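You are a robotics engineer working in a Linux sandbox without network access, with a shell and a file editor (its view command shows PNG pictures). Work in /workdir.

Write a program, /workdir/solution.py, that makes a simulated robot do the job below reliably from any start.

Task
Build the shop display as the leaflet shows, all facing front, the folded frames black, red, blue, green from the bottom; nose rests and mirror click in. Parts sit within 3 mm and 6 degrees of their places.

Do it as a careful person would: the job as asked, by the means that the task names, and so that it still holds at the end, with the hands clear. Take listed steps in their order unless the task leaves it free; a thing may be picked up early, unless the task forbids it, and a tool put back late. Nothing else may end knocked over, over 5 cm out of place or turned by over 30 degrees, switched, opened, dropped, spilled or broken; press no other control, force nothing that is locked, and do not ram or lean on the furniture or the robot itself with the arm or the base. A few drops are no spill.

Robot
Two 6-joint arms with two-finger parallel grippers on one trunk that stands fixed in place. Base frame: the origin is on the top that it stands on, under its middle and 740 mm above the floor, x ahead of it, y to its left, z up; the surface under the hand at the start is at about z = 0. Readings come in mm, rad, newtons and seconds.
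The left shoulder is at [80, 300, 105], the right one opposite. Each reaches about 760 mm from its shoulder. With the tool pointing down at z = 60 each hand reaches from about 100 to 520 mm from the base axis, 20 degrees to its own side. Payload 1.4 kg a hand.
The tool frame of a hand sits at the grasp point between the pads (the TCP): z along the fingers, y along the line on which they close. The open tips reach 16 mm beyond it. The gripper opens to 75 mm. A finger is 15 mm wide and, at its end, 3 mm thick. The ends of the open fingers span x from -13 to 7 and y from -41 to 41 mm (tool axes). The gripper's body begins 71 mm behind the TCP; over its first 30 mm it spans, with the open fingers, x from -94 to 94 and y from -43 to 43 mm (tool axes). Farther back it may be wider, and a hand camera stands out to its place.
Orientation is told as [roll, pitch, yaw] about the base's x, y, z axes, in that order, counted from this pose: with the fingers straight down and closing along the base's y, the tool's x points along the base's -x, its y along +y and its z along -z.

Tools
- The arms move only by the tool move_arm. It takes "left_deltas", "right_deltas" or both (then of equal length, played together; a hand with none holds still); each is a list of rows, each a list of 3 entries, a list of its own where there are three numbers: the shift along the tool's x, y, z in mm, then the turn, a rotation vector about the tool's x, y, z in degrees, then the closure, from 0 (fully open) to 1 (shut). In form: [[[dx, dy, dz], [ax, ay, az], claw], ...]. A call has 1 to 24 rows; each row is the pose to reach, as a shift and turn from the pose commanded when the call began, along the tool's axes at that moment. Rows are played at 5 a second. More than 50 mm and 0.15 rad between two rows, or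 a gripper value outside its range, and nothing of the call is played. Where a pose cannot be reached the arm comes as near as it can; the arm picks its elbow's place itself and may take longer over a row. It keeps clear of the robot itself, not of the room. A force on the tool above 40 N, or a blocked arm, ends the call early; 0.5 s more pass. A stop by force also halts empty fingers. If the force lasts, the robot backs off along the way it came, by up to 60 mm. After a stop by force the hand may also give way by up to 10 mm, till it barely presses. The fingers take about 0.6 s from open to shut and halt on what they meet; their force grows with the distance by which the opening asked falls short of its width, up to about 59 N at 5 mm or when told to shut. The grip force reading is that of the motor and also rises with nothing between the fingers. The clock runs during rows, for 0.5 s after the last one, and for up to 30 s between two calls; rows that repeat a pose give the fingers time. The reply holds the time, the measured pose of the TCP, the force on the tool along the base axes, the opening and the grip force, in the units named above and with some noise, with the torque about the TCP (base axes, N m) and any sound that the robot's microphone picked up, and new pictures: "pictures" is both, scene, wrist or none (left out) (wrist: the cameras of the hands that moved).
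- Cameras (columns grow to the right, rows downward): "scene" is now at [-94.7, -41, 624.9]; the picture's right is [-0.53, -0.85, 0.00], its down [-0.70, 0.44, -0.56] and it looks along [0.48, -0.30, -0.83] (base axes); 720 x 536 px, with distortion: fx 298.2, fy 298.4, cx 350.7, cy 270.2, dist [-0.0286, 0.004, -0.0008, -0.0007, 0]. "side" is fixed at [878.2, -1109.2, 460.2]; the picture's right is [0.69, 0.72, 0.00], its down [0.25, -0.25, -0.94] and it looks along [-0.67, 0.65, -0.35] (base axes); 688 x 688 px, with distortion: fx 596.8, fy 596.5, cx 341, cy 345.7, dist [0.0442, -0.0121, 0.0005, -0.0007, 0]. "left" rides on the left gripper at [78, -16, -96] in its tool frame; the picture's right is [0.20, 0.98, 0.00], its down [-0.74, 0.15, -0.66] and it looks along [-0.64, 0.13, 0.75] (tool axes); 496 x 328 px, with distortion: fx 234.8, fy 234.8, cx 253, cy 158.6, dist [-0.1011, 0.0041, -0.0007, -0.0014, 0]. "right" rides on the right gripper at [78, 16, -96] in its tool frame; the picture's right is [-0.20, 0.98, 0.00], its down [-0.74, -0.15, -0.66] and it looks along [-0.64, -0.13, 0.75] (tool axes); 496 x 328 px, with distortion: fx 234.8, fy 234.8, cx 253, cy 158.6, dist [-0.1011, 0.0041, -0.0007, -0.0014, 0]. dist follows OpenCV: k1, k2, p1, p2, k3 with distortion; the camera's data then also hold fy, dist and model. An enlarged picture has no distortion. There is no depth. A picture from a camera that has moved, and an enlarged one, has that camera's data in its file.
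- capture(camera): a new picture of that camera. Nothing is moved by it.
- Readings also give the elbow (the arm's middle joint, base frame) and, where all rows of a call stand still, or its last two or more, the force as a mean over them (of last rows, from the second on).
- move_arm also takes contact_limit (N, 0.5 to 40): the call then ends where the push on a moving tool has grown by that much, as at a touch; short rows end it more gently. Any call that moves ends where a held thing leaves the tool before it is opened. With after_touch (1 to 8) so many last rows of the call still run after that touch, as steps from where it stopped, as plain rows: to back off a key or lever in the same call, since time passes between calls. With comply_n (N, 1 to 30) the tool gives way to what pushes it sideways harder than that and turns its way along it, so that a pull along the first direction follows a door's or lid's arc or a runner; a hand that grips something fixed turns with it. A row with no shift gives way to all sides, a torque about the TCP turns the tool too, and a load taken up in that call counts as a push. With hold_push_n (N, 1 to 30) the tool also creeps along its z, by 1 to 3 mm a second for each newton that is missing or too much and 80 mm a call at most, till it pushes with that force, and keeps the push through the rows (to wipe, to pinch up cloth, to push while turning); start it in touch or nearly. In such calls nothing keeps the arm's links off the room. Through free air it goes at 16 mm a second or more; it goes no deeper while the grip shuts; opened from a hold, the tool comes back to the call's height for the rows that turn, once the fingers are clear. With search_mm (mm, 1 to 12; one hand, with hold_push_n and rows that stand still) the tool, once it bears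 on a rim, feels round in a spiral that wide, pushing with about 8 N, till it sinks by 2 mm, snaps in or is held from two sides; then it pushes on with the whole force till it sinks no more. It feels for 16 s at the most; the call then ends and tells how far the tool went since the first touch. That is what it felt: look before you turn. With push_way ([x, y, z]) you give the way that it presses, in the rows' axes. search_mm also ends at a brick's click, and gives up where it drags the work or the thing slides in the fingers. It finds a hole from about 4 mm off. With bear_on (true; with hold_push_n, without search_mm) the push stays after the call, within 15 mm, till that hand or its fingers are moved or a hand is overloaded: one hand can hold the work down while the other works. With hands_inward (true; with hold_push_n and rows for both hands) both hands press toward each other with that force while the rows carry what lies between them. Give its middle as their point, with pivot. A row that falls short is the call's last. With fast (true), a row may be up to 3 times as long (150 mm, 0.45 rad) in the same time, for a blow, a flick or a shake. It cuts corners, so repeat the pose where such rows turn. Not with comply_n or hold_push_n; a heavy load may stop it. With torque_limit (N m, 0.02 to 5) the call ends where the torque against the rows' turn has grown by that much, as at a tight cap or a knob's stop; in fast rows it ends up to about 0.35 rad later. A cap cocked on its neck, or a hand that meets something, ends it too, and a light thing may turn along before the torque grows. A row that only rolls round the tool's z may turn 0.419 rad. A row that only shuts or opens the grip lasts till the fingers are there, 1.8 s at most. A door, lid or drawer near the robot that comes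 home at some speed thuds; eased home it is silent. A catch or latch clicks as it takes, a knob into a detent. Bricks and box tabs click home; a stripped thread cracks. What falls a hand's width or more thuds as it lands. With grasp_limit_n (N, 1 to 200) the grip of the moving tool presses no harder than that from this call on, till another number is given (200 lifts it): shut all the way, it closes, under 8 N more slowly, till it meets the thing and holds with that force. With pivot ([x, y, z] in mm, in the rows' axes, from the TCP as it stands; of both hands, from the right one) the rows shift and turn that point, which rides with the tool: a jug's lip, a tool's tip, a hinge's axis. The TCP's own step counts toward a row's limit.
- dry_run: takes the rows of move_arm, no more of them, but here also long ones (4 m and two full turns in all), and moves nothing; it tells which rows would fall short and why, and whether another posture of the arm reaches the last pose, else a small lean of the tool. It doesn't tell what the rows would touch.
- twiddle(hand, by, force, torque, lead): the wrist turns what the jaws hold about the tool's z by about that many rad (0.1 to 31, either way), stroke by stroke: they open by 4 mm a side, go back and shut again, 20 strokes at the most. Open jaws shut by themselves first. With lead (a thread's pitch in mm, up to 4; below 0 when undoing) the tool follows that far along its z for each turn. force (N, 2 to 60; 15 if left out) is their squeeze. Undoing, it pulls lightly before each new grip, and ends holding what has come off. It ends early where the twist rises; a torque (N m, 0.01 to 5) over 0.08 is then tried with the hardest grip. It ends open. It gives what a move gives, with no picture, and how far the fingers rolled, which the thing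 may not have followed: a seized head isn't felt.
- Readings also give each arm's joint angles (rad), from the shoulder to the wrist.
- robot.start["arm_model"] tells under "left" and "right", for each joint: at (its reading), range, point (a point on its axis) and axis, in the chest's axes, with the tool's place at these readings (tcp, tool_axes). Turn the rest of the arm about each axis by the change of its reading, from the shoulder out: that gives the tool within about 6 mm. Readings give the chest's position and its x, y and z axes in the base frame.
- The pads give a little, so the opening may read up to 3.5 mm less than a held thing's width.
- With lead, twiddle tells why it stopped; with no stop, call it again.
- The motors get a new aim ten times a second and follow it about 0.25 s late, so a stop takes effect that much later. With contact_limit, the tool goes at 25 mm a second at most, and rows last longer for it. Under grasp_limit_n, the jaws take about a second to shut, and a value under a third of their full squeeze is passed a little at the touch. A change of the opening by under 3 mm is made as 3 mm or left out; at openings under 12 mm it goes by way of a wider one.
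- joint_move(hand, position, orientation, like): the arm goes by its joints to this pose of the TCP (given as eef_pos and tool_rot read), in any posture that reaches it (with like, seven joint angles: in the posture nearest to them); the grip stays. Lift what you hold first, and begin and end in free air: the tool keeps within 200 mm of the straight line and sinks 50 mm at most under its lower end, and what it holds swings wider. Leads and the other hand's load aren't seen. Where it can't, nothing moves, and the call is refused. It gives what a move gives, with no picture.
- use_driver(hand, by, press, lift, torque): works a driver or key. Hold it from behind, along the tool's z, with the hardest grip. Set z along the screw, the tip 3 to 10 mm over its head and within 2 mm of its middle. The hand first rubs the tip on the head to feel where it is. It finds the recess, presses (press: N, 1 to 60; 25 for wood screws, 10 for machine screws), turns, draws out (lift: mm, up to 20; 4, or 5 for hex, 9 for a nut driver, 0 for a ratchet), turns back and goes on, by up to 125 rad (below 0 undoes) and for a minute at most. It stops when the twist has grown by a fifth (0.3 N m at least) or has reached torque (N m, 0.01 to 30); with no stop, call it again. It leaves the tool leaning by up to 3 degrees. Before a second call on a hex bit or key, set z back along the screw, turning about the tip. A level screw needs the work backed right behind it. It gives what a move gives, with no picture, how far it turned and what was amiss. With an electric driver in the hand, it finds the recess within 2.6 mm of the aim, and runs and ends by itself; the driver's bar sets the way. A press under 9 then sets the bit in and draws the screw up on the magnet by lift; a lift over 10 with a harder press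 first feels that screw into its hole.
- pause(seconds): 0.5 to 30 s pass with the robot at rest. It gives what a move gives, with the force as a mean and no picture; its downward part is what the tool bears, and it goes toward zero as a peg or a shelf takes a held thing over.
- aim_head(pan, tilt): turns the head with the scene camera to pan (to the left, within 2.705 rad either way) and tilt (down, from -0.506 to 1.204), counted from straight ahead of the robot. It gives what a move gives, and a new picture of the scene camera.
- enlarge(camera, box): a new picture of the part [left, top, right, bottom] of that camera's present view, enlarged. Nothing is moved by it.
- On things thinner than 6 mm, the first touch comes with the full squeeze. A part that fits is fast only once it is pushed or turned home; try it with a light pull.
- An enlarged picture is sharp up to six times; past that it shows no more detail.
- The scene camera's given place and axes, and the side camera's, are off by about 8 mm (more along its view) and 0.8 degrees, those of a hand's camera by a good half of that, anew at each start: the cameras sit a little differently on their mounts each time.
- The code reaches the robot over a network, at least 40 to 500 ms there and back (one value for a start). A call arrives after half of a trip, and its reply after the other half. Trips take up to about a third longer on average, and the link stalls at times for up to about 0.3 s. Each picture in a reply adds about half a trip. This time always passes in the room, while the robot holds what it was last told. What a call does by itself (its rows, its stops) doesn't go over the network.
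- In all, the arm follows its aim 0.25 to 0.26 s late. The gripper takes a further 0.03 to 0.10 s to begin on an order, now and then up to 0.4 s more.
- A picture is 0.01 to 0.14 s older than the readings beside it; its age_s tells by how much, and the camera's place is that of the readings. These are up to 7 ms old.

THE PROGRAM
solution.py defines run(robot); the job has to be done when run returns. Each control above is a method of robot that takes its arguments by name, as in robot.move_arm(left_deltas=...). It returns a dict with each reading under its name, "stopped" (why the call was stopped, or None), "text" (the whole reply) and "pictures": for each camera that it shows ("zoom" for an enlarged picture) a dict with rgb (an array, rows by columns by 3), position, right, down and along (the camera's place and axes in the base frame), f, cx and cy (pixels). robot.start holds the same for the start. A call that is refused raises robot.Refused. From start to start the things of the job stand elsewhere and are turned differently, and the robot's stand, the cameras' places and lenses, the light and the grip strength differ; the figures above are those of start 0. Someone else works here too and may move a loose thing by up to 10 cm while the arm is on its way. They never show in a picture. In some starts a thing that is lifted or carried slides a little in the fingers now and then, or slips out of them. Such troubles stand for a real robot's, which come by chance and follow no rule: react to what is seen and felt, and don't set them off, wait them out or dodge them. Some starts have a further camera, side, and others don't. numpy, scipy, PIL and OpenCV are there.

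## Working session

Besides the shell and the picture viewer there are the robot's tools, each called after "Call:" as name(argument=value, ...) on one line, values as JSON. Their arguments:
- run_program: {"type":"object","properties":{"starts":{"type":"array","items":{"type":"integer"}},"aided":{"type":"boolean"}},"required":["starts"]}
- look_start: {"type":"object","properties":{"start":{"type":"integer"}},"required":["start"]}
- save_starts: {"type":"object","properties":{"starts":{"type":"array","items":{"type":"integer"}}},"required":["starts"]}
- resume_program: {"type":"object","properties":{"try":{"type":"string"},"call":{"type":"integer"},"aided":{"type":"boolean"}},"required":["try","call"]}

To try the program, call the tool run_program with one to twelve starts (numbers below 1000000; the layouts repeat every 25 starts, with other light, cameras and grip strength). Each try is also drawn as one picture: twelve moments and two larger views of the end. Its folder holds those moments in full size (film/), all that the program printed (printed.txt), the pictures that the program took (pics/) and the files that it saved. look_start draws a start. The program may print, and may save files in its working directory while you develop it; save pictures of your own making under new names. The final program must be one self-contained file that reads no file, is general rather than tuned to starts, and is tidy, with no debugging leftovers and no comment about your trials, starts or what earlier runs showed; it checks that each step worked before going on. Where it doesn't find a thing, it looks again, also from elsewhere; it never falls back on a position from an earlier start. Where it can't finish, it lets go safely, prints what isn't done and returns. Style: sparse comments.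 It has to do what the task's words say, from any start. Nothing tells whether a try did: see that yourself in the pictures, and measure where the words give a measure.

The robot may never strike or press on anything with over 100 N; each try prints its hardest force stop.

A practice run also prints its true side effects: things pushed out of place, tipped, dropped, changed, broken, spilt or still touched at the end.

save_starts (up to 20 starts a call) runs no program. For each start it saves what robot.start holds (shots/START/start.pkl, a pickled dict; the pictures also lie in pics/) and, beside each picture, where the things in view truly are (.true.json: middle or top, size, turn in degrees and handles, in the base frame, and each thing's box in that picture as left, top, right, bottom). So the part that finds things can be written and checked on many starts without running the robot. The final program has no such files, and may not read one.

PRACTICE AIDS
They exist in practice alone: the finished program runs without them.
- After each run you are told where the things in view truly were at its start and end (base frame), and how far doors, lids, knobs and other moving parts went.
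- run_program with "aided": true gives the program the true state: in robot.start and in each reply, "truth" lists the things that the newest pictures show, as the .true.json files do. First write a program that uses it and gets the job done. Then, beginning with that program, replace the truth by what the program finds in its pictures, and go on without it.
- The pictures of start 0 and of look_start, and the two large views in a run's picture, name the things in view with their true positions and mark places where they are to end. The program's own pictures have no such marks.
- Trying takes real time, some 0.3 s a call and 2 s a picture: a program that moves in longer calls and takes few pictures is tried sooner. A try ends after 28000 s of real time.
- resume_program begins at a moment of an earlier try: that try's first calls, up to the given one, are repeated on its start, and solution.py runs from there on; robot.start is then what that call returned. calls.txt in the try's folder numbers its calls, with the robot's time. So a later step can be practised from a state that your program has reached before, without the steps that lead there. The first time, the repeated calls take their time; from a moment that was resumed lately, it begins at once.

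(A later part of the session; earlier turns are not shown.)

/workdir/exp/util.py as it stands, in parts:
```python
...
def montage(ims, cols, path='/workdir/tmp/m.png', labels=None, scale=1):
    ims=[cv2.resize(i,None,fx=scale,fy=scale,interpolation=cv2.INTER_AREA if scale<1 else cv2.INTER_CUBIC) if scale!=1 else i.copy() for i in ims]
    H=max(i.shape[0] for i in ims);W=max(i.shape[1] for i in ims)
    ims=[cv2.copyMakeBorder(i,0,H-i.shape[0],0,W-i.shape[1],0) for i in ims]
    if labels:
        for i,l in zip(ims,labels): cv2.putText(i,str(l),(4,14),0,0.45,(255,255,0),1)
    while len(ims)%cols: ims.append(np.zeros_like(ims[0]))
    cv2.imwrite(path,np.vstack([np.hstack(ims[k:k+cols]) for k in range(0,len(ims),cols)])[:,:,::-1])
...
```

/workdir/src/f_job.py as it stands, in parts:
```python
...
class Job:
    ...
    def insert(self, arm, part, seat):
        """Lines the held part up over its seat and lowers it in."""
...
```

```bash
cd /workdir && cat src/b_vision.py
```

```text
# ---------------------------------------------------------------- solids and scenes

class Paint:
    """Rough colour of a material on level and on upright faces."""

    def __init__(self, top, side, creases=True, edges=True):
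        self.top, self.side = np.array(top, float), np.array(side, float)
        self.creases, self.edges = creases, edges


BENCH = Paint((55, 130, 95), (55, 130, 95))
WHITE = Paint((220, 218, 210), (135, 135, 125))
WALNUT = Paint((110, 72, 52), (35, 22, 15))
BEECH = Paint((220, 170, 90), (150, 103, 40))
BRASS = Paint((195, 150, 45), (160, 120, 35), creases=False)
FINGER = Paint((48, 48, 48), (42, 42, 42), creases=False)
UNKNOWN = Paint((0, 0, 0), (0, 0, 0), edges=False)


class Solid:
    """Convex body between two outlines with equally many corners."""

    def __init__(self, a, b, paint):
        a, b = np.array(a, float), np.array(b, float)
        n = len(a)
        a1, b1 = np.roll(a, -1, 0), np.roll(b, -1, 0)
        normals = np.vstack([np.cross(b1 - a, b - a1), np.cross(a - a[0], a1 - a[0]).sum(0),
                             np.cross(b - b[0], b1 - b[0]).sum(0)])
        normals /= np.linalg.norm(normals, axis=1, keepdims=True)
        on = np.vstack([(a + b + a1 + b1) / 4, a.mean(0), b.mean(0)])
        self.corners = np.vstack([a, b])
        self.centre = self.corners.mean(0)
        normals *= np.sign(((on - self.centre) * normals).sum(1))[:, None]
        self.normals, self.offsets = normals, (normals * on).sum(1)
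        self.radius = np.linalg.norm(self.corners - self.centre, axis=1).max()
        i = np.arange(n)
        self.edges = np.concatenate([np.stack(e, 1) for e in ((a, a1), (b, b1), (a, b))])
        self.sides = np.concatenate([np.c_[i, i * 0 + n], np.c_[i, i * 0 + n + 1], np.c_[i, i - 1] % n])
        self.paint = paint


def block(x0, x1, y0, y1, z0, z1, paint, inset0=0.0, inset1=0.0):
    def ring(z, d):
        return [(x0 + d, y0 + d, z), (x1 - d, y0 + d, z), (x1 - d, y1 - d, z), (x0 + d, y1 - d, z)]
    return Solid(ring(z0, inset0), ring(z1, inset1), paint)


def prism(outline, axis, lo, hi, paint):
    return Solid(np.insert(np.array(outline, float), axis, lo, 1), np.insert(np.array(outline, float), axis, hi, 1), paint)


def rod(p, q, radius, paint, n=12, up=(0.3, 0.5, 0.8)):
    """Prism from p to q; radius may be a pair (across, along up)."""
    p, q = np.array(p, float), np.array(q, float)
    u = unit(np.cross(q - p, up))
    v = unit(np.cross(u, q - p))
    a = (np.arange(n) + 0.5) * 2 * math.pi / n
    ru, rv = np.broadcast_to(radius, 2) / math.cos(math.pi / n)
    ring = np.outer(np.cos(a) * ru, u) + np.outer(np.sin(a) * rv, v)
    return Solid(p + ring, q + ring, paint)


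def tube(points, radius, paint, up=(1, 0, 0), closed=False):
    """Six-sided bar through the points; radius is a pair (across, along up)."""
    points = np.array(points, float)
    ends = np.pad(points, ((1, 1), (0, 0)), 'wrap' if closed else 'edge')
    a, rings = np.arange(6) * math.pi / 3, []
    for p, along in zip(points, ends[2:] - ends[:-2]):
        u = unit(np.cross(along, up))
        rings.append(p + np.outer(np.sin(a) * radius[0] / 0.866, u) + np.outer(np.cos(a) * radius[1], unit(np.cross(u, along))))
    return [Solid(a, b, paint) for a, b in zip(rings, rings[1:] + rings[:closed])]


def pierced(x0, x1, y0, y1, z0, z1, holes, paint):
    """Slab with holes (x0, x1, y0, y1) whose spans along y do not overlap unless they are equal."""
    solids, y = [], y0
    for span in sorted({h[2:] for h in holes}):
        solids.append(block(x0, x1, y, span[0], z0, z1, paint))
        x = x0
        for h in sorted(h for h in holes if h[2:] == span):
            solids.append(block(x, h[0], *span, z0, z1, paint))
            x = h[1]
        solids.append(block(x, x1, *span, z0, z1, paint))
        y = span[1]
    return solids + [block(x0, x1, y, y1, z0, z1, paint)]


class Shape:
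    """Union of convex solids, packed for ray casting; a simpler hull may stand in for it in collision checks."""

    def __init__(self, solids, hull=None):
        self.hull = Shape(hull) if hull else self
        most = max(len(s.normals) for s in solids)
        fill = [np.minimum(np.arange(most), len(s.normals) - 1) for s in solids]
        self.normals = np.array([s.normals[i] for s, i in zip(solids, fill)])
        self.offsets = np.array([s.offsets[i] for s, i in zip(solids, fill)])
        self.centres = np.array([s.centre for s in solids])
        self.radii = np.array([s.radius for s in solids])
        self.top = np.array([s.paint.top for s in solids])
        self.side = np.array([s.paint.side for s in solids])
        self.creases = np.array([s.paint.creases for s in solids])
        self.known = np.array([s.paint.edges for s in solids])
        self.edges = np.concatenate([s.edges for s in solids])
        self.edge_normals = np.concatenate([s.normals[s.sides] for s in solids])
        self.edge_known = np.concatenate([np.full(len(s.edges), s.paint.edges) for s in solids])
        self.corners = np.concatenate([s.corners for s in solids])
        self.low, self.high = self.corners.min(0), self.corners.max(0)
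        self.middle, self.radius = (self.low + self.high) / 2, np.linalg.norm(self.high - self.low) / 2
        points = np.concatenate([np.linspace(a, b, int(np.linalg.norm(b - a) / 6) + 2) for a, b in self.edges])
        self.points = points[np.unique(np.round(points / 2), axis=0, return_index=True)[1]]

    def cast(self, origin, rays):
        """Distance, solid and face normal of the first hit of each unit ray."""
        depth, solid, normal = np.full(len(rays), np.inf), np.zeros(len(rays), int), np.zeros((len(rays), 3))
        with np.errstate(divide='ignore', invalid='ignore'):
            a, b = (self.low - origin) / rays, (self.high - origin) / rays
            near = np.flatnonzero(np.maximum(np.minimum(a, b).max(1), 0) <= np.maximum(a, b).min(1))
            if not len(near):
                return depth, solid, normal
            to = self.centres - origin
            along = rays[near] @ to.T
            i, s = np.nonzero(((to ** 2).sum(1) - along ** 2 < self.radii ** 2) & (along > -self.radii))
            i = near[i]
            slope = np.einsum('pmk,pk->pm', self.normals[s], rays[i])
            t = (self.offsets - self.normals @ origin)[s] / slope
        enter = np.where(slope < 0, t, -np.inf)
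        face = enter.argmax(1)
        first = enter[np.arange(len(i)), face]
        hit = np.flatnonzero((first > 1) & (first <= np.where(slope >= 0, t, np.inf).min(1)))
        hit = hit[np.argsort(-first[hit])]
        depth[i[hit]], solid[i[hit]], normal[i[hit]] = first[hit], s[hit], self.normals[s[hit], face[hit]]
        return depth, solid, normal

    def clearance(self, points, most):
        """Lower bound of the least distance from the points to the shape, negative inside."""
        points = points[((points > self.low - most) & (points < self.high + most)).all(1)]
        planes = points @ self.normals.reshape(-1, 3).T - self.offsets.ravel()
        return planes.reshape(len(points), *self.offsets.shape).max(2).min(initial=most)


def distance(these, those, most):
    """Least distance, up to most, between two lists of (shape, pose); the bench counts among those."""
    least = min([most] + [(a.hull.corners @ A[2, :3]).min() + A[2, 3] for a, A in these])
    middles = [np.array([apply(T, s.middle) for s, T in group]).reshape(-1, 3) for group in (these, those)]
    radii = [np.array([s.radius for s, _ in group]) for group in (these, those)]
    near = np.linalg.norm(middles[0][:, None] - middles[1], axis=2) < radii[0][:, None] + radii[1] + most
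    for i, j in zip(*np.nonzero(near)):
        a, b, T = these[i][0].hull, those[j][0].hull, inv(those[j][1]) @ these[i][1]
        corners = apply(T, a.corners)
        if (corners.min(0) < b.high + least).all() and (corners.max(0) > b.low - least).all():
            least = min(least, b.clearance(apply(T, a.points), most), a.clearance(apply(inv(T), b.points), most))
        if least <= 0:
            break
    return least


def spread(shift, turn):
    """Covariance of a pose from its deviations in mm and degrees."""
    return np.diag(np.r_[np.broadcast_to(shift, 3), np.radians(np.broadcast_to(turn, 3))] ** 2)


def step_of(A, B):
    """Shift and turn from pose A to pose B in A's axes."""
    D = inv(A) @ B
    return np.r_[D[:3, 3], rotvec(D[:3, :3])]


def moved(T, d):
    return T @ pose(d[:3], rot(d[3:]))


class Node:
    """A rigid thing with a pose relative to its parent."""

    def __init__(self, name, shape=None, T=None, parent=None):
        self.name, self.shape = name, shape
        self.T, self.parent = np.eye(4) if T is None else T, parent

    def world(self):
        return self.T if self.parent is None else self.parent.world() @ self.T

    def line(self):
        return [self] + (self.parent.line() if self.parent else [])

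    def attach(self, parent):
        W = self.world()
        self.parent, self.T = parent, W if parent is None else inv(parent.world()) @ W

    def placed(self):
        return self.shape, self.world()

    def sensitivity(self):
        return np.eye(6)

    def correct(self, step):
        self.T = moved(self.T, step)


def trace(bodies, origin, rays):
    """What each ray meets first: distance, body (-1 for the bench), expected colour, and what is known of it."""
    with np.errstate(divide='ignore'):
        depth = np.where(rays[:, 2] < 0, -origin[2] / rays[:, 2], 1e4) + 3
    which, colour = np.full(len(rays), -1), np.tile(BENCH.top, (len(rays), 1))
    known, creases = np.ones(len(rays), bool), np.ones(len(rays), bool)
    for k, body in enumerate(bodies):
        W, shape = body.world(), body.shape
        d, solid, normal = shape.cast(apply(inv(W), origin), rays @ W[:3, :3])
        i = np.flatnonzero(d < depth)
        s = solid[i]
        lit = np.clip(normal[i] @ W[2, :3], -0.3, 1)[:, None]
        depth[i], which[i], known[i], creases[i] = d[i], k, shape.known[s], shape.creases[s]
        colour[i] = shape.side[s] + lit * (shape.top[s] - shape.side[s])
    return depth, which, colour, known, creases


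# ---------------------------------------------------------------- pictures and pose fitting

def camera_pose(picture):
    return pose(picture['position'], ortho(np.array([picture['right'], picture['down'], picture['along']]).T))


class View:
    """A picture together with the node of the camera that took it."""

    def __init__(self, picture, camera):
        self.camera = camera
        self.rgb = picture['rgb']
        self.smooth = cv2.GaussianBlur(self.rgb.astype(np.float32), (0, 0), 0.8)
        self.size = np.array(self.rgb.shape[1::-1])
        self.f = np.array([picture['f'], picture.get('fy', picture['f'])])
        self.centre = np.array([picture['cx'], picture['cy']]) - PIXEL_MIDDLE
        self.dist = np.array(picture.get('dist', np.zeros(5)), float)

    def project(self, points):
        """Pixel positions and depths of points in the base frame."""
        p = apply(inv(self.camera.world()), points)
        z = np.maximum(p[..., 2], 1.0)
        x, y = p[..., 0] / z, p[..., 1] / z
        k1, k2, p1, p2, _ = self.dist
        r2 = np.minimum(x * x + y * y, 3.5)
        s = 1 + k1 * r2 + k2 * r2 * r2
        uv = np.stack([x * s + 2 * p1 * x * y + p2 * (r2 + 2 * x * x), y * s + p1 * (r2 + 2 * y * y) + 2 * p2 * x * y], -1)
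        return uv * self.f + self.centre, p[..., 2]

    def rays(self, uv):
        goal = (uv - self.centre) / self.f
        p = goal.copy()
        k1, k2, p1, p2, _ = self.dist
        for _ in range(12 if self.dist.any() else 0):
            x, y = p.T
            r2 = np.minimum(x * x + y * y, 3.5)
            drift = np.c_[2 * p1 * x * y + p2 * (r2 + 2 * x * x), p1 * (r2 + 2 * y * y) + 2 * p2 * x * y]
            p = (goal - drift) / (1 + k1 * r2 + k2 * r2 * r2)[:, None]
        d = np.c_[p, np.ones(len(p))] @ self.camera.world()[:3, :3].T
        return d / np.linalg.norm(d, axis=1, keepdims=True)

    def inside(self, points, margin=3):
        uv, z = self.project(points)
        return (z > 15) & (uv > margin).all(-1) & (uv < self.size - 1 - margin).all(-1)

    def read(self, uv, image=None):
        uv = uv.astype(np.float32)
        return cv2.remap(self.smooth if image is None else image, uv[..., 0], uv[..., 1], cv2.INTER_LINEAR,
                         borderMode=cv2.BORDER_REPLICATE)


PIXEL_MIDDLE = 0.5


def tone(rgb):
    return np.log(rgb + 30.0)


class Marks:
    """Points on the edges of one body that a view should show, with the colours expected beside them."""

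    def __init__(self, view, body, bodies, spacing):
        self.view, self.body = view, body
        W, shape, eye = body.world(), body.shape, view.camera.world()[:3, 3]
        facing = np.einsum('ejk,ek->ej', shape.edge_normals, apply(inv(W), eye) - shape.edges.mean(1))
        edge = np.flatnonzero((facing.max(1) > 0) & shape.edge_known)
        ends, z = view.project(apply(W, shape.edges[edge]))
        length = np.linalg.norm(ends[:, 1] - ends[:, 0], axis=1)
        count = np.where((z.max(1) > 15) & (length > 2.5), np.clip(np.round(length / spacing), 1, 250), 0).astype(int)
        share = (np.arange(count.sum()) - np.repeat(np.cumsum(count) - count, count) + 0.5) / np.repeat(count, count)
        self.edge, self.share = np.repeat(edge, count), share
        self.keep(view.inside(apply(W, self.local())))
        points = apply(W, self.local())
        along = np.diff(shape.edges[self.edge], axis=1)[:, 0] @ W[:3, :3].T
        self.uv, z = view.project(points)
        tangent = view.project(points + 0.1 * along / np.linalg.norm(along, axis=1, keepdims=True))[0] - self.uv
        self.normal = tangent[:, ::-1] * [1, -1] / np.maximum(np.linalg.norm(tangent, axis=1, keepdims=True), 1e-9)
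        self.scale = z / view.f[0]
        n = len(points)
        rays = view.rays(np.concatenate([self.uv + k * self.normal for k in (-0.02, 0.02, -2, 2, -5, 5)]))
        depth, which, colour, known, creases = (v.reshape(6, n, *v.shape[1:]) for v in trace(bodies, eye, rays))
        own = which == bodies.index(body)
        touches = own[:2] & (np.abs(depth[:2] - np.linalg.norm(points - eye, axis=1)) < 0.6)
        sheer = np.linalg.norm(tone(colour[1]) - tone(colour[0]), axis=1)
        self.contrast = tone(colour[3]) - tone(colour[2])
        self.change = colour[3] - colour[2]
        steady = np.linalg.norm(tone(colour[2:4]) - tone(colour[:2]), axis=2).max(0) < 0.5 * sheer
        soft = own[:2].all(0) & ~creases[:2].any(0)
        self.keep(touches.any(0) & (sheer > 0.22) & steady & known.all(0) & ~soft)

    def keep(self, mask):
        for name in ('edge', 'share', 'uv', 'normal', 'scale', 'contrast', 'change'):
            if hasattr(self, name):
                setattr(self, name, getattr(self, name)[mask])

    def local(self, shape=None):
        ends = (shape or self.body.shape).edges[self.edge]
        return ends[:, 0] + self.share[:, None] * (ends[:, 1] - ends[:, 0])

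    def offsets(self, shape=None):
        """How far each mark has moved across its edge since it was laid, in pixels."""
        return ((self.view.project(apply(self.body.world(), self.local(shape)))[0] - self.uv) * self.normal).sum(1)

    def jacobian(self, free):
        points = apply(self.body.world(), self.local())
        uv = self.view.project(points)[0]
        g = np.stack([((self.view.project(points + 0.01 * e)[0] - uv) * self.normal).sum(1) / 0.01 for e in np.eye(3)], 1)
        self.pull = (g * self.scale[:, None] @ self.body.world()[:3, :3]) ** 2
        J = np.zeros((len(points), 6 * len(free)))
        for k, node in enumerate(free):
            sign = (node in self.body.line()) - (node in self.view.camera.line())
            if sign:
                W = node.world()
                J[:, 6 * k:6 * k + 6] = sign * np.c_[g @ W[:3, :3], np.cross(points - W[:3, 3], g) @ W[:3, :3]]
        return J

    def scan(self, reach):
        """How well the picture bears out each mark at every offset, and the best-placed offset near each."""
        s = np.arange(-reach - 2, reach + 3)
        line = self.uv[:, None] + s[None, :, None] * self.normal[:, None]
        tangent = (self.normal[:, ::-1] * [1, -1])[:, None]
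        profile = sum(self.view.read(line + k * tangent) for k in (-1.5, 0, 1.5)) / 3
        seen = tone(profile[:, 4:]) - tone(profile[:, :-4])
        want = np.linalg.norm(self.contrast, axis=1, keepdims=True)
        part = np.einsum('nsc,nc->ns', seen, self.contrast) / want
        match = np.clip(part / np.maximum(np.linalg.norm(seen, axis=2), 1e-6), 0, 1)
        quality = np.clip((part - 0.04) / (0.35 * want), 0, 1) * match ** 3
        slope = np.einsum('nsc,nc->ns', profile[:, 2:] - profile[:, :-2], self.change)
        before, here, after = slope[:, :-2], slope[:, 1:-1], slope[:, 2:]
        peak = (here >= before) & (here > after) & (here > 0) & ((line[:, 2:-2] > 1) & (line[:, 2:-2] < self.view.size - 2)).all(2)
        fine = np.clip(0.5 * (before - after) / np.minimum(before - 2 * here + after, -1e-6), -0.5, 0.5)
        return quality * peak, s[2:-2] + fine * peak


class Fit:
    """Moves the free nodes, within their joint uncertainty, till the edges of the shown bodies match the views."""

    def __init__(self, views, bodies, shown, free, cov):
        self.views, self.bodies, self.shown, self.free = views, bodies, shown, free
        self.start = [node.T.copy() for node in free]
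        self.before, self.cov, self.prior = cov, cov, np.linalg.inv(cov)
        self.marks, self.support, self.score = [], {}, 0.0

    def drift(self):
        return np.concatenate([step_of(T, node.T) for T, node in zip(self.start, self.free)])

    def shift(self, x):
        for k, node in enumerate(self.free):
            node.T = moved(node.T, x[6 * k:6 * k + 6])

    def undo(self):
        for T, node in zip(self.start, self.free):
            node.T = T.copy()

    def lay(self, spacing):
        marks = (Marks(v, b, self.bodies, spacing) for v in self.views for b in self.shown
                 if v.inside(apply(b.world(), b.shape.hull.points)).any())
        self.marks = [m for m in marks if len(m.edge)]
        return sum(len(m.edge) for m in self.marks) > 5

    def search(self, tries=1200):
        """Stochastic search of the whole uncertainty for the poses that most edges bear out."""
        if not self.lay(9):
            return
        rng = np.random.default_rng(len(self.marks))
        root = np.linalg.cholesky(self.before)
        J = np.vstack([m.jacobian(self.free) for m in self.marks]) @ root
        width = np.linalg.norm(J, axis=1)
        reach = int(np.clip(3 * np.percentile(width, 90), 6, 90))
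        quality = np.vstack([m.scan(reach)[0] for m in self.marks]).astype(np.float32)
        pick = rng.permutation(len(J))[:500]
        J, quality = J[pick], quality[pick]
        _, sizes, axes = np.linalg.svd(J, full_matrices=False)
        axes = axes[:int(np.clip((sizes > 0.6 * len(J) ** 0.5).sum(), 2, 12))]
        J, drift = J @ axes.T, axes @ np.linalg.solve(root, self.drift())
        size, best, blur = 1.0, np.zeros((1, len(axes))), max(np.median(width) / 4, 1.2)
        while True:
            field = quality.copy()
            for k in range(1, min(int(2.5 * blur), reach) + 1):
                near = np.float32(math.exp(-0.5 * (k / blur) ** 2))
                field[:, k:] = np.maximum(field[:, k:], near * quality[:, :-k])
                field[:, :-k] = np.maximum(field[:, :-k], near * quality[:, k:])
            for _ in range(2):
                x = best[rng.integers(len(best), size=tries)] + size * rng.standard_normal((tries, len(axes)))
                x[:len(best)] = best
                at = np.clip(np.rint(x @ J.T).astype(np.int32) + reach, 0, 2 * reach)
                score = field[np.arange(len(J)), at].sum(1) - 0.5 * ((x + drift) ** 2).sum(1)
                best = x[np.argsort(-score)[:tries // 40]]
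                size *= 0.7
            if blur <= 1.2:
                break
            blur = max(blur * 0.6, 1.2)
        self.shift(root @ axes.T @ best[0])

    def refine(self, reach=8, spacing=7):
        """Robust least squares on the nearest fitting edges."""
        self.support, self.score = {}, 0.0
        if not self.lay(spacing):
            return
        quality, where = (np.vstack(v) for v in zip(*[m.scan(reach) for m in self.marks]))
        J = np.vstack([m.jacobian(self.free) for m in self.marks])
        drift, x = self.drift(), np.zeros(J.shape[1])
        for blur in np.geomspace(reach / 2, 0.8, 9):
            miss = where - (J @ x)[:, None]
            like = quality / (1 + (miss / blur) ** 2) ** 2
            at = np.arange(len(J)), like.argmax(1)
            weight = like[at] / max(blur, 1.2) ** 2
            info = J.T @ (J * weight[:, None]) + self.prior
            x = np.linalg.solve(info, J.T @ (weight * where[at]) - self.prior @ drift)
        self.shift(x)
        self.cov = np.linalg.inv(info)
        good = (quality[at] > 0.25) & (np.abs(where[at] - J @ x) < 1.3)
        self.score = float(like[at].sum())
        for m, met in zip(self.marks, np.split(good, np.cumsum([len(m.edge) for m in self.marks]))):
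            m.good, counts = met, np.c_[np.ones(len(met)), m.pull]
            self.support[m.body] = self.support.get(m.body, 0) + np.array([met @ counts, counts.sum(0)])

    def laid(self, body):
        return self.support[body][1, 0] if body in self.support else 0

    def share(self, *bodies):
        """Share of the expected edge points of these bodies (or of all) that were found."""
        met, laid = sum((self.support.get(b, 0) for b in bodies or self.shown), np.zeros((2, 4)))[:, 0]
        return met / max(laid, 12)

    def firmness(self, body):
        """The like share among the points that pin the body along whichever of its axes is worst borne out."""
        met, laid = self.support.get(body, np.zeros((2, 4)))
        return min([self.share(body)] + list((met[1:] + 1.5) / (laid[1:] + 2)))


class Belief:
    """One covariance over the errors of the arms, the cameras and the things, narrowed by every fit."""

    def __init__(self):
        self.cov, self.spans = np.zeros((0, 0)), {}

    def reset(self, node, cov):
        """Forgets what was known of the node's error."""
        if node not in self.spans:
            self.spans[node] = slice(len(self.cov), len(self.cov) + len(cov))
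            self.cov = np.pad(self.cov, (0, len(cov)))
        self.cov[self.spans[node]] = self.cov[:, self.spans[node]] = 0
        self.loosen(node, cov)

    def loosen(self, node, cov):
        self.cov[self.spans[node], self.spans[node]] += cov

    def fade(self, node, keep, cov):
        """Lets the node's errors lose memory: so much of each is kept, the rest is drawn anew."""
        self.cov[self.spans[node]] *= keep[:, None]
        self.cov[:, self.spans[node]] *= keep
        self.loosen(node, cov * (1 - keep ** 2))

    def link(self, nodes):
        link = np.zeros((6 * len(nodes), len(self.cov)))
        for k, node in enumerate(nodes):
            link[6 * k:6 * k + 6, self.spans[node]] = node.sensitivity()
        return link

    def fit(self, views, bodies, shown):
        used = {node for end in shown + [v.camera for v in views] for node in end.line()}
        free = [node for node in self.spans if node in used]
        link = self.link(free)
        return Fit(views, bodies, shown, free, link @ self.cov @ link.T + np.kron(np.eye(len(free)), spread(0.12, 0.05)))

    def accept(self, fit):
        drift = fit.drift()
        fit.undo()
        gain = self.cov @ self.link(fit.free).T @ fit.prior
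        self.cov -= gain @ (fit.before - fit.cov) @ gain.T
        self.cov = (self.cov + self.cov.T) / 2
        step = gain @ drift
        for node, span in self.spans.items():
            node.correct(step[span])

    def doubt(self, body, other, point=(0, 0, 0)):
        """Standard deviations, along the base axes, of a point of the body relative to the other body."""
        p = apply(body.world(), point)
        nodes = [n for n in self.spans if (n in body.line()) != (n in other.line())]
        blocks = []
        for node in nodes:
            W = node.world()
            blocks.append(np.c_[W[:3, :3], np.cross(W[:3, :3].T, p - W[:3, 3]).T] * (1 if node in body.line() else -1))
        J = np.hstack(blocks) @ self.link(nodes)
        return np.sqrt(np.diag(J @ self.cov @ J.T))
```

```bash
cd /workdir && cat src/d_arm.py exp/dev.py exp/lib.py exp/util.py build.sh exp/tail.py
```

```text
# ---------------------------------------------------------------- the arms

FRICTION = np.array([8, 20, 17, 14, 11, 11]) * 1e-3
STIFFNESS = np.array([80, 80, 80, 10, 10, 10.0])
SHAKE = FRICTION * [1, 1, -1, 1, 1, 1]
LEVERS = np.array([380, 380, 330, 200, 180, 100.0])
OPEN = 75.0
ROOM = 22.0


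class Trouble(Exception):
    """A step did not work out."""


class Hand(Node):
    """The true tool frame, from the joint readings and what has been learnt of their errors.

    The errors are, six each: the arm's footing, the joints' zeros, their give under gravity,
    the gripper's mount, and a remainder that holds for the present posture only.
    """

    COV = np.diag(np.concatenate([np.diag(spread(3, 1)), np.full(6, 0.03) ** 2, np.array([0.1, 1, 1.5, 8, 15, 0.1]) ** 2 * 1e-6,
                                  np.diag(spread(0.5, 0.2)), np.diag(spread(0.5, 0.15))]))

    def __init__(self, name, shape, chain):
        super().__init__(name, shape)
        self.chain, self.q = chain, chain.at
        self.errors = np.zeros(30)
        self.errors[12:18] = np.array([0, 0.5, 1, 10, 15, 0]) * 1e-3

    def weight(self, q):
        """Torque of gravity on each joint, in N m."""
        T, p, axes = self.chain.frames(q)
        mass = np.array([0, 1.2, 1, 0.4, 0.4, 0.7])[:, None]
        centres = np.array([p[0], (p[1] + p[2]) / 2, (p[2] + p[3]) / 2, p[4], p[5], apply(T, [-44, 0, -90])])
        moment = np.cumsum((mass * centres)[::-1], 0)[::-1] - np.cumsum(mass[::-1], 0)[::-1] * p
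        return (np.cross(moment, [0, 0, -9.81e-3]) * axes).sum(1)

    def bent(self, q):
        return q + self.errors[6:12] + self.errors[12:18] * self.weight(q)

    def footing(self):
        foot = self.chain.point[0]
        return pose(foot + self.errors[:3], rot(self.errors[3:6])) @ pose(-foot)

    def links(self, q):
        """True motion of the links, and the true tool frame, at these readings."""
        links = self.footing() @ self.chain.links(self.bent(q))
        return links, moved(links[5] @ self.chain.tool, self.errors[18:24] + self.errors[24:])

    def joints(self, goal, seed=None):
        """Readings at which the tool truly lies at the goal, and the miss."""
        q, miss = self.chain.solve(goal) if seed is None else (seed, 0)
        for most in (50, 3, 3):
            if miss < most:
                q, miss = self.chain.ik(goal @ inv(self.links(q)[1]) @ self.chain.fk(q), q)
        return q, miss

    def sensitivity(self):
        J = self.chain.jacobian(self.bent(self.q))[1]
        foot = np.eye(6)
        foot[:3, 3:] = np.cross(np.eye(3), self.T[:3, 3] - self.chain.point[0]).T
        local = np.kron(np.eye(2), self.T[:3, :3].T)
        return np.hstack([local @ foot, local @ J, local @ J * self.weight(self.q), np.eye(6), np.eye(6)])

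    def correct(self, step):
        self.errors = self.errors + step
        self.T = self.links(self.q)[1]


class Link(Node):
    def __init__(self, shape, hand, index):
        super().__init__('link', shape)
        self.hand, self.index, self.key = hand, index, None
        self.home = inv(hand.chain.links(REFERENCE)[index])

    def world(self):
        key = self.hand.q.tobytes() + self.hand.errors.tobytes()
        if key != self.key:
            self.key, self.T = key, self.hand.links(self.hand.q)[0][self.index] @ self.home
        return self.T


class Arm:
    """Plans and plays the motion of one arm. Postures are given as the joint readings to be reached."""

    def __init__(self, rig, side):
        start = rig.robot.start
        self.rig, self.side, self.belief = rig, side, rig.belief
        self.chain = Chain(start['arm_model'][side], np.array(start['chest position']))
        self.hand = Hand(side + ' hand', hand_shape(1 if side == 'right' else -1), self.chain)
        self.fingers = [Node('finger', finger_shape(s), parent=self.hand) for s in (1, -1)]
        self.links = [Link(shape, self.hand, k) for k, shape in enumerate(link_shapes(self.chain.point[0] * [1, 1, 0]))]
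        self.camera = Node(side, T=inv(self.pose_read(start)) @ camera_pose(start['pictures'][side]), parent=self.hand)
        self.belief.reset(self.hand, Hand.COV)
        self.belief.reset(self.camera, spread(4.5, 0.5))
        self.aim, self.sag = None, np.zeros(6)
        self.side_taken, self.trim, self.trimmed = np.ones(6), np.zeros(6), np.zeros(6)
        self.width, self.load, self.hold = OPEN, None, None
        self.read(start)

    @property
    def q(self):
        return self.hand.q

    def pose_read(self, reply):
        turn = Rotation.from_euler('xyz', reply[self.side + '_tool_rot']).as_matrix()
        return pose(reply[self.side + '_eef_pos'], turn @ DOWN)

    def read(self, reply):
        q = np.array(reply[self.side + '_joint angles'])[MOVING]
        T, J = self.chain.jacobian(q)
        weight = np.repeat([1 / 0.12, 1 / 8e-4], 3)
        J = J * weight[:, None]
        q = q + np.linalg.solve(J.T @ J + np.eye(6) / 6e-4 ** 2, J.T @ (gap(T, self.pose_read(reply)) * weight))
        keep = np.r_[np.ones(24), np.full(6, math.exp(-np.abs(q - self.q).max() / 0.4))]
        self.belief.fade(self.hand, keep, Hand.COV)
        self.hand.q = q
        self.hand.correct((keep - 1) * self.hand.errors)
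        self.opening, self.force = reply[self.side + '_opening'], np.array(reply[self.side + '_wrist_force'])
        for finger, s in zip(self.fingers, (1, -1)):
            finger.T = pose([0, s * self.opening / 2, 0])

    def bodies(self):
        return self.links + [self.hand] + self.fingers

    def outline(self, q, width, load=None):
        """Shapes and poses of the moving links, the hand and its load (shape, pose in the hand) in a posture."""
        links, T = self.hand.links(q)
        parts = [(link.shape, links[link.index] @ link.home) for link in self.links[1:]] + [(self.hand.shape, T)]
        parts += [(finger.shape, T @ pose([0, s * width / 2, 0])) for finger, s in zip(self.fingers, (1, -1))]
        return parts + ([(load[0], T @ load[1])] if load else [])

    # ------------------------------------------------------------ playing rows

    def sync(self):
        """Makes the commanded posture known, at the start and after a stop."""
        aim = np.clip(self.q + self.sag, self.chain.low + 0.005, self.chain.high - 0.005)
        T = self.chain.fk(aim)
        self.rig.call('joint_move', hand=self.side, position=T[:3, 3].tolist(), like=np.insert(aim, 2, 0).tolist(),
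                      orientation=Rotation.from_matrix(T[:3, :3] @ DOWN).as_euler('xyz').tolist())
        self.aim = aim

    def play(self, aims, **options):
        """Commands the postures, one a row."""
        if self.aim is None:
            self.sync()
        rows, last = [], self.aim
        for aim in np.clip(aims, self.chain.low + 0.002, self.chain.high - 0.002):
            step = gap(self.chain.fk(last), self.chain.fk(aim))
            n = int(max(np.linalg.norm(step[:3]) / 46, np.linalg.norm(step[3:]) / 0.14, np.abs(aim - last).max() / 0.2)) + 1
            rows += list(np.linspace(last, aim, n + 1)[1:])
            last = aim
        for part in np.array_split(rows, -(-len(rows) // 24)):
            steps = [step_of(self.chain.fk(self.aim), self.chain.fk(aim)) for aim in part]
            deltas = [[d[:3].tolist(), np.degrees(d[3:]).tolist(), 1 - self.width / OPEN] for d in steps]
            reply = self.rig.call('move_arm', **{self.side + '_deltas': deltas}, **options)
            self.aim = None if reply['stopped'] else part[-1]
            if reply['stopped']:
                raise Trouble(f"the {self.side} arm was stopped: {reply['stopped']}")

    def follow(self, path):
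        """Runs through the postures, each joint commanded ahead by its friction, and ends at ease."""
        path = np.array(path)
        lead = np.tanh(np.diff(path, axis=0, prepend=[self.q]) / 4e-4) * FRICTION
        self.play(np.vstack([path + lead, path[-1] + lead[-1], path[-1]]) + self.sag)

    def approach(self, goal, way, tolerance, tries=5):
        """Comes at the goal along the way, again and again from a little before it, till friction is made up for."""
        q = self.hand.joints(goal, self.q)[0]
        run = np.linalg.solve(self.chain.jacobian(q)[1], np.r_[unit(way), 0, 0, 0] * 5)
        sign = np.where(np.abs(run) > 1e-3, np.sign(run), self.side_taken)
        run = sign * np.maximum(np.abs(run), 4e-3)
        if (sign != self.side_taken).any() or np.abs(q - self.trimmed).max() > 0.15:
            self.trim = np.zeros(6)
        self.side_taken, self.trimmed = sign, q
        for _ in range(tries):
            before = np.array(self.straight(self.hand.links(q - run)[1], 5))
            before += np.tanh(np.diff(before, axis=0, prepend=[self.q]) / 4e-4) * FRICTION
            after = q - run * np.array([[0.7], [0.4], [0.15], [0], [0]]) + sign * FRICTION + self.trim
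            self.play(np.vstack([before, before[-1], after]) + self.sag)
            miss = gap(self.hand.T, goal)
            self.trim = self.trim + 0.8 * np.clip(q - self.q, -8e-3, 8e-3)
            across = miss[:3] - unit(way) * (unit(way) @ miss[:3]) * 0.6
            if np.linalg.norm(across) + 40 * np.linalg.norm(miss[3:]) < tolerance:
                break

    def slide(self, goal, step=1.5):
        """Goes on to the goal with the friction that the last approach found."""
        path = np.array(self.straight(goal, step))
        moving = np.tanh((path[-1] - self.q) / 1.5e-3)
        lead = moving * FRICTION + self.trim * np.maximum(moving * self.side_taken, 0)
        self.play(np.vstack([path, path[-1]]) + lead + self.sag)

    def bearing(self, force, point):
        """How far the joints must be commanded beyond their place to push with a force at a point."""
        T, J = self.chain.jacobian(self.q)
        return J.T @ np.r_[force, np.cross(point - self.hand.T[:3, 3], force)] / 1000 / STIFFNESS

    def settle(self, q, size=2.0, n=6):
        """Rocks the joints into the middle of their friction, and learns how far they sag."""
        aims = [q + SHAKE * a * (-1) ** k for k, a in enumerate(np.linspace(size, 0.9, n)) for _ in range(2)]
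        self.play(np.array(aims + [q]) + self.sag)
        self.sag = self.sag + 0.6 * (q - self.q)

    def straight(self, goal, step):
        """Postures along the straight line to a pose."""
        d, q, path = gap(self.hand.T, goal), self.q, []
        n = int(max(np.linalg.norm(d[:3]), 200 * np.linalg.norm(d[3:])) / step) + 1
        for k in range(1, n + 1):
            q, miss = self.hand.joints(nudge(self.hand.T, d * k / n), q)
            if miss > 6:
                raise Trouble(f'the {self.side} arm cannot follow a line')
            path.append(q)
        return path

    def grip(self, width, force=None):
        self.width = min(max(width, 0), OPEN)
        self.play([self.q + self.sag] * (7 if force else 3), **({'grasp_limit_n': force} if force else {}))

    # ------------------------------------------------------------ planning

    def reached(self, poses):
        """Posture for the first of the poses that the joints reach with ease, else for the last."""
        for T in poses:
            q, miss = self.hand.joints(T)
            if miss < 0.5 and self.chain.margin(q) > 0.03:
                break
        return q

    def room(self, q, obstacles):
        load = self.load and (self.load.shape, self.load.T)
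        outline = self.outline(q, max(self.opening, self.width), load)
        return min(1.6 * distance(outline[:2], obstacles, ROOM + 3), distance(outline[2:], obstacles, ROOM + 18))

    def route(self, goal, obstacles, room):
        """Corners of a way to the goal with that much room, but for its ends: two trees grown till they meet."""
        def span(a, b):
            return np.linalg.norm((a - b) * LEVERS, axis=-1)

        def reach(a, b):
            """The farthest posture toward b that is come to freely."""
            done, length = 0, span(a, b)
            while done < length:
                q = a + (b - a) * done / length
                spare = self.room(q, obstacles) - min([room] + [there - 0.7 + 0.06 * span(q, end) for end, there in ends])
                if spare < 0:
                    return a + (b - a) * max(done - 20, 0) / length
                done += 7 + spare
            return b

        ends = [(q, self.room(q, obstacles)) for q in (self.q, goal)]
        if ends[1][1] < 0:
            raise Trouble(f'no room for the {self.side} arm where it is to go')
        trees, rng = [[[q]] for q in (self.q, goal)], np.random.default_rng(0)
        low, high = np.maximum(self.chain.low, [-3, -1.2, 0.2, -1, 0.4, -3]) + 0.03, np.minimum(self.chain.high, [3, 2, 2.7, 2, 2.7, 3]) - 0.03
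        for k in range(260):
            home, away = trees[k % 2], trees[1 - k % 2]
            q = root = home[0][0]
            if 0 < k < 13:
                T = self.chain.fk(root)
                back, up, ahead = ((0, 40, 0), (50, 0, 0), (0, 90, 0), (40, 40, 60), (0, 160, 0), (60, 0, 130))[(k - 1) // 2]
                q = np.clip(self.chain.ik(nudge(T, np.r_[[ahead, 0, up] - back * T[:3, 2], 0, 0, 0]), root)[0], low, high)
            elif k:
                q = root + (away[0][0] - root) * rng.uniform(0, 1) ** 2
                q = np.clip(q + rng.uniform(0.2, 1.3) * rng.normal([0, -0.2, 0, 0.15, 0, 0], [0.25, 0.3, 0.35, 0.3, 0.2, 0.2]), low, high)
            branch = min(home, key=lambda branch: span(branch[-1], q))
            q = reach(branch[-1], q)
            if k and span(q, branch[-1]) < 5:
                continue
            home.append(branch + [q])
            other = min(away, key=lambda branch: span(branch[-1], q))
            if reach(other[-1], q) is q:
                corners = (home[-1] + other[::-1])[::-1 if k % 2 else 1]
                way = [0]
                while way[-1] < len(corners) - 1:
                    later = range(len(corners) - 1, way[-1] + 1, -1)
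                    way.append(next((j for j in later if reach(corners[way[-1]], corners[j]) is corners[j]), way[-1] + 1))
                return [corners[j] for j in way]
        if room < 9:
            raise Trouble(f'no clear way for the {self.side} arm')
        return self.route(goal, obstacles, 0.6 * room)

    def travel(self, goal):
        """Goes to a posture, slowly where there is little room and at the corners."""
        obstacles = self.rig.obstacles(self)
        corners, path = self.route(goal, obstacles, ROOM), []
        for a, b in zip(corners, corners[1:]):
            length, done = np.linalg.norm((b - a) * LEVERS), 0
            while done < length:
                room = self.room(a + (b - a) * done / length, obstacles)
                done += min(6 + 1.2 * max(room, 0), 14 + 0.8 * done, 6 + 0.55 * (length - done))
                path.append(a + (b - a) * min(done / length, 1))
        if path:
            self.follow(path)


import pickle, time, os, sys
np.set_printoptions(precision=2, suppress=True, linewidth=200)

class Logged:
    """Development wrapper: records calls, readings and pictures."""
    def __init__(self, robot):
        self._r = robot
        self.start = robot.start
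        self.Refused = robot.Refused
        self.f = open('log.pkl', 'wb')
        self.tag = ''
        self.n = 0
        self._save('start', {}, robot.start)
    def _save(self, name, kw, r):
        d = {k: v for k, v in r.items() if k != 'pictures'}
        d['pictures'] = {c: dict(p, rgb=cv2.imencode('.png', p['rgb'])[1]) for c, p in (r.get('pictures') or {}).items()}
        pickle.dump(dict(n=self.n, name=name, kw=kw, r=d, tag=self.tag, t=time.time()), self.f)
        self.f.flush()
    def note(self, name, **kw):
        pickle.dump(dict(n=self.n, name=name, kw=kw, r={'pictures': {}}, tag=self.tag, t=time.time()), self.f)
        self.f.flush()
    def __getattr__(self, name):
        fn = getattr(self._r, name)
        def call(**kw):
            r = fn(**kw)
            self.n += 1
            self._save(name, kw, r)
            return r
        return call


import json
def fmt(w):
    if isinstance(w, np.ndarray) and w.shape == (6,): return '[%.1f %.1f %.1f | %.1f %.1f %.1f]' % (*w[:3], *np.degrees(w[3:]))
    if isinstance(w, (float, np.floating)): return '%.2f' % w
    return str(w)
LOG = {}
def say(*words):
    r = LOG['robot']
    with open('say.txt', 'a') as f: f.write('%d %s\n' % (r.n, ' '.join(map(fmt, words))))
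Job.say = lambda self, *w: say(*w)
_learn = Rig.learn
def learn(self, views, shown):
    t = time.process_time()
    fit = _learn(self, views, shown)
    if 'robot' in LOG:
        say('  look %.1fs' % (time.process_time() - t), ' '.join('%s:%d/%d' % (b.name[:6], 100 * fit.firmness(b), fit.laid(b)) for b in fit.support if fit.laid(b) > 10))
        ims = []
        for v in views:
            im = v.rgb.copy()
            for m in fit.marks:
                if m.view is v:
                    for p, g in zip(v.project(apply(m.body.world(), m.local()))[0], getattr(m, 'good', [1] * len(m.edge))):
                        cv2.circle(im, tuple(np.round(p * 16).astype(int).tolist()), 12, (0, 255, 255) if g else (255, 0, 255), -1, cv2.LINE_AA, 4)
            ims.append(cv2.resize(im, (int(im.shape[1] * 480 / im.shape[0]), 480), interpolation=cv2.INTER_CUBIC))
        cv2.imwrite('look_%04d.jpg' % LOG['robot'].n, np.hstack(ims)[:, :, ::-1])
    return fit
Rig.learn = learn

class Saver(pickle.Pickler):
    def persistent_id(self, o):
        if isinstance(o, type) and globals().get(o.__name__) is o: return 'class', o.__name__
        if isinstance(o, Logged): return 'robot', ''
        if isinstance(o, Shape):
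            for k, s in SHAPES.items():
                if s is o: return 'shape', k
class Loader(pickle.Unpickler):
    def persistent_load(self, p):
        return {'class': lambda: globals()[p[1]], 'robot': lambda: LOG.get('robot'), 'shape': lambda: SHAPES[p[1]]}[p[0]]()

def run(robot):
    import traceback
    cfg = json.load(open('/workdir/dev.json'))
    robot = LOG['robot'] = Logged(robot)
    if cfg.get('from') and robot.start.get('clock', 1) > 0:
        job, first, robot.n = Loader(open(cfg['from'], 'rb')).load()
    else:
        job, first = Job(robot), 0
    try:
        for k, step in list(enumerate(job.steps()))[first:cfg.get('stop', 99)] + [(None, None)]:
            k = cfg.get('stop', 99) if k is None else k
            with open('ckpt_%02d_call%d.pkl' % (k, robot.n), 'wb') as f: Saver(f).dump((job, k, robot.n))
            if step is None: break
            say('==', k, *step)
            getattr(job, step[0])(*step[1:])
    except Exception:
        say(traceback.format_exc())
        print('failed')
    with open('end.pkl', 'wb') as f: Saver(f).dump((job, None, robot.n))
from util import *
import glob as _g
for _f in sorted(_g.glob('/workdir/src/[a-z]_*.py')): exec(compile(open(_f).read(),_f,'exec'))
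_s=open('/workdir/exp/vis.py').read(); exec(_s[_s.index('def rectify'):])
class Still:
    class Refused(Exception): pass
    def __init__(s,k): s.start=pickle.load(open(f'/workdir/shots/{k}/start.pkl','rb'))
class Rep:
    def __init__(s,L): s.start=dict(L[0]['r'],pictures={p['kind']:p for p in pics(L[:1])})
def at(rig,L,n):
    r=[e['r'] for e in L if e['n']<=n and 'right_eef_pos' in e['r']][-1]
    for a in rig.arms: a.read(r)
def why(arm,q,width,load=None,but=()):
    rig=arm.rig; names=['upper','fore','wrist','hand','f1','f2','load']
    B=[b for b in rig.bodies() if b not in but and b not in arm.links and arm.hand not in b.line()]
    O=[(b.name,b.placed()) for b in B]+[('pole',(POLE,np.eye(4))),('behind',(BEHIND,np.eye(4)))]
    out=[]
    for n,p in zip(names,arm.outline(q,width,load)):
        d0=distance([p],[],30); out.append((d0,n,'bench'))
        out+=[(d,n,m) for m,o in O for d in [distance([p],[o],30)] if d<d0]
    return 'm%.2f(J%d) '%(arm.chain.margin(q),1+np.minimum(q-arm.chain.low,arm.chain.high-q).argmin())+' '.join('%s-%s:%.1f'%(n,m,d) for d,n,m in sorted(out)[:4] if d<22)
_s=open('/workdir/exp/dev.py').read(); LOG={}
exec(_s[_s.index('class Logged'):_s.index('import json')]); exec(_s[_s.index('class Saver'):_s.index('def run(')])
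def ckpt(run,name='end'):
    return Loader(open(glob.glob(f'/workdir/runs/{run}*/{name}*.pkl')[0],'rb')).load()[0]
import sys; sys.path.insert(0,'/workdir/src')
from a_kin import *
import pickle, glob
np.set_printoptions(precision=2, suppress=True, linewidth=200)
def load(run):
    path = glob.glob(f'/workdir/runs/{run:03d}_*/log.pkl')[0] if isinstance(run,int) else run
    out=[]
    with open(path,'rb') as f:
        while True:
            try: out.append(pickle.load(f))
            except (EOFError, pickle.UnpicklingError): break
    return out
def pics(L, tag=None):
    out=[]
    for e in L:
        if tag is None or e['tag']==tag:
            for c,p in e['r']['pictures'].items():
                out.append(dict(p, rgb=cv2.imdecode(p['rgb'],1), cam=e['kw'].get('camera',c), kind=c, n=e['n'], r=e['r'], tag=e['tag']))
    return out
def montage(ims, cols, path='/workdir/tmp/m.png', labels=None, scale=1):
    ims=[cv2.resize(i,None,fx=scale,fy=scale,interpolation=cv2.INTER_AREA if scale<1 else cv2.INTER_CUBIC) if scale!=1 else i.copy() for i in ims]
    H=max(i.shape[0] for i in ims);W=max(i.shape[1] for i in ims)
    ims=[cv2.copyMakeBorder(i,0,H-i.shape[0],0,W-i.shape[1],0) for i in ims]
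    if labels:
        for i,l in zip(ims,labels): cv2.putText(i,str(l),(4,14),0,0.45,(255,255,0),1)
    while len(ims)%cols: ims.append(np.zeros_like(ims[0]))
    cv2.imwrite(path,np.vstack([np.hstack(ims[k:k+cols]) for k in range(0,len(ims),cols)])[:,:,::-1])
def show(P, cols, **kw):
    montage([p['rgb'] for p in P], cols, labels=[p['n'] for p in P], **kw)
def scatter(series, xr, yr, w=330, h=260, title=''):
    im=np.full((h,w,3),255,np.uint8)
    X=lambda x:int((x-xr[0])/(xr[1]-xr[0])*(w-1)); Y=lambda y:int((yr[1]-y)/(yr[1]-yr[0])*(h-1))
    def ticks(r):
        s=10**np.floor(np.log10((r[1]-r[0])/3)); s=s*(5 if (r[1]-r[0])/s>20 else 2 if (r[1]-r[0])/s>10 else 1)
        return np.arange(np.ceil(r[0]/s)*s,r[1],s)
    for t in ticks(xr): cv2.line(im,(X(t),0),(X(t),h),(220,220,220) if t else (120,120,120),1); cv2.putText(im,'%g'%t,(X(t),h-3),0,0.3,(0,0,0))
    for t in ticks(yr): cv2.line(im,(0,Y(t)),(w,Y(t)),(220,220,220) if t else (120,120,120),1); cv2.putText(im,'%g'%t,(0,Y(t)),0,0.3,(0,0,0))
    for (x,y),c in zip(series,[(255,0,0),(0,160,0),(0,0,255),(200,0,200),(0,170,170),(0,0,0)]):
        for a,b in zip(x,y): cv2.circle(im,(X(a),Y(b)),2,c,-1)
    cv2.putText(im,title,(30,12),0,0.4,(0,0,0))
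    return im
#!/bin/bash
cd /workdir
cat src/[a-z]_*.py "$@" > solution.py
python -c "import ast;ast.parse(open('/workdir/solution.py').read())"
from util import *
import sys
L=load(glob.glob(f'/workdir/runs/{sys.argv[1]}*/log.pkl')[0])
a,b=int(sys.argv[2]),int(sys.argv[3])
side=sys.argv[4] if len(sys.argv)>4 else 'right'
for e in L:
    if a<=e['n']<=b and side+'_eef_pos' in e['r']:
        r=e['r']; kw=e['kw']
        print(e['n'],e['name'],len(kw.get(side+'_deltas',[])),np.array(r[side+'_eef_pos']),np.array(r[side+'_joint angles'])[MOVING],'F',np.array(r[side+'_wrist_force']),'o',r[side+'_opening'],r['stopped'], [l for l in r['text'].split('\n') if 'sound' in l.lower()])
```

View /workdir/runs/010_start0/look_0268.jpg

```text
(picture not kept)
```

```bash
cd /workdir/exp && python tail.py 010 245 271 && cat > /tmp/m1.py <<'E'
import sys; sys.path.insert(0,'/workdir/exp')
from util import *
ims=[cv2.imread(f'/workdir/runs/010_start0/look_{n:04d}.jpg')[:,:,::-1] for n in (246,255,261)]
montage(ims,1)
E
python /tmp/m1.py
```

```text
247 move_arm 6 [398.3  91.8  42.8] [ 0.84  0.96  0.74  1.18  1.36 -0.66] F [-1.9 -2.1 -0.5] o 22.5 None []
248 move_arm 7 [399.3  95.6  39.9] [ 0.84  0.96  0.75  1.15  1.36 -0.65] F [-1.3 -1.7 -0.1] o 22.5 None []
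249 move_arm 7 [399.4  96.3  40.5] [ 0.84  0.97  0.73  1.17  1.36 -0.65] F [-0.9 -1.8  0.5] o 22.5 None []
250 move_arm 7 [397.4  94.7  35.2] [ 0.85  0.97  0.74  1.16  1.36 -0.65] F [1.8 1.4 3.1] o 22.5 None []
251 move_arm 7 [397.9  95.3  38.1] [ 0.85  0.97  0.73  1.17  1.36 -0.65] F [0.9 0.5 0.1] o 10.3 None []
252 move_arm 8 [399.5  96.3  57.9] [ 0.84  0.98  0.64  1.23  1.36 -0.65] F [-3.4 -4.  -1.1] o 10.1 None []
256 move_arm 22 [271.    1.3 356.1] [ 0.93  0.18  0.76  1.46  1.34 -0.64] F [-0.3 -0.2  0.9] o 10.1 None []
257 move_arm 21 [ 418.8 -345.7   76.6] [-0.15  0.39  1.53  1.28  1.27 -1.68] F [ 0.3 -0.9  0.2] o 10.1 None []
258 move_arm 13 [ 419.1 -345.3   76.2] [-0.15  0.39  1.53  1.28  1.27 -1.68] F [ 1.1  0.3 -1. ] o 10.1 None []
262 move_arm 7 [ 419.4 -344.3   66.9] [-0.14  0.39  1.57  1.24  1.27 -1.69] F [ 0.5 -0.3  1.2] o 10.1 None []
263 move_arm 8 [ 419.6 -345.2   66.8] [-0.15  0.39  1.57  1.24  1.27 -1.69] F [ 0.3 -1.1  1.9] o 10.1 None []
264 move_arm 8 [ 418.3 -345.1   65.4] [-0.15  0.39  1.57  1.24  1.27 -1.69] F [-0.7  0.1  1.1] o 10.1 None []
265 move_arm 8 [ 419.5 -345.7   65.5] [-0.15  0.39  1.57  1.24  1.26 -1.69] F [0.2 0.2 1.6] o 10.1 None []
```

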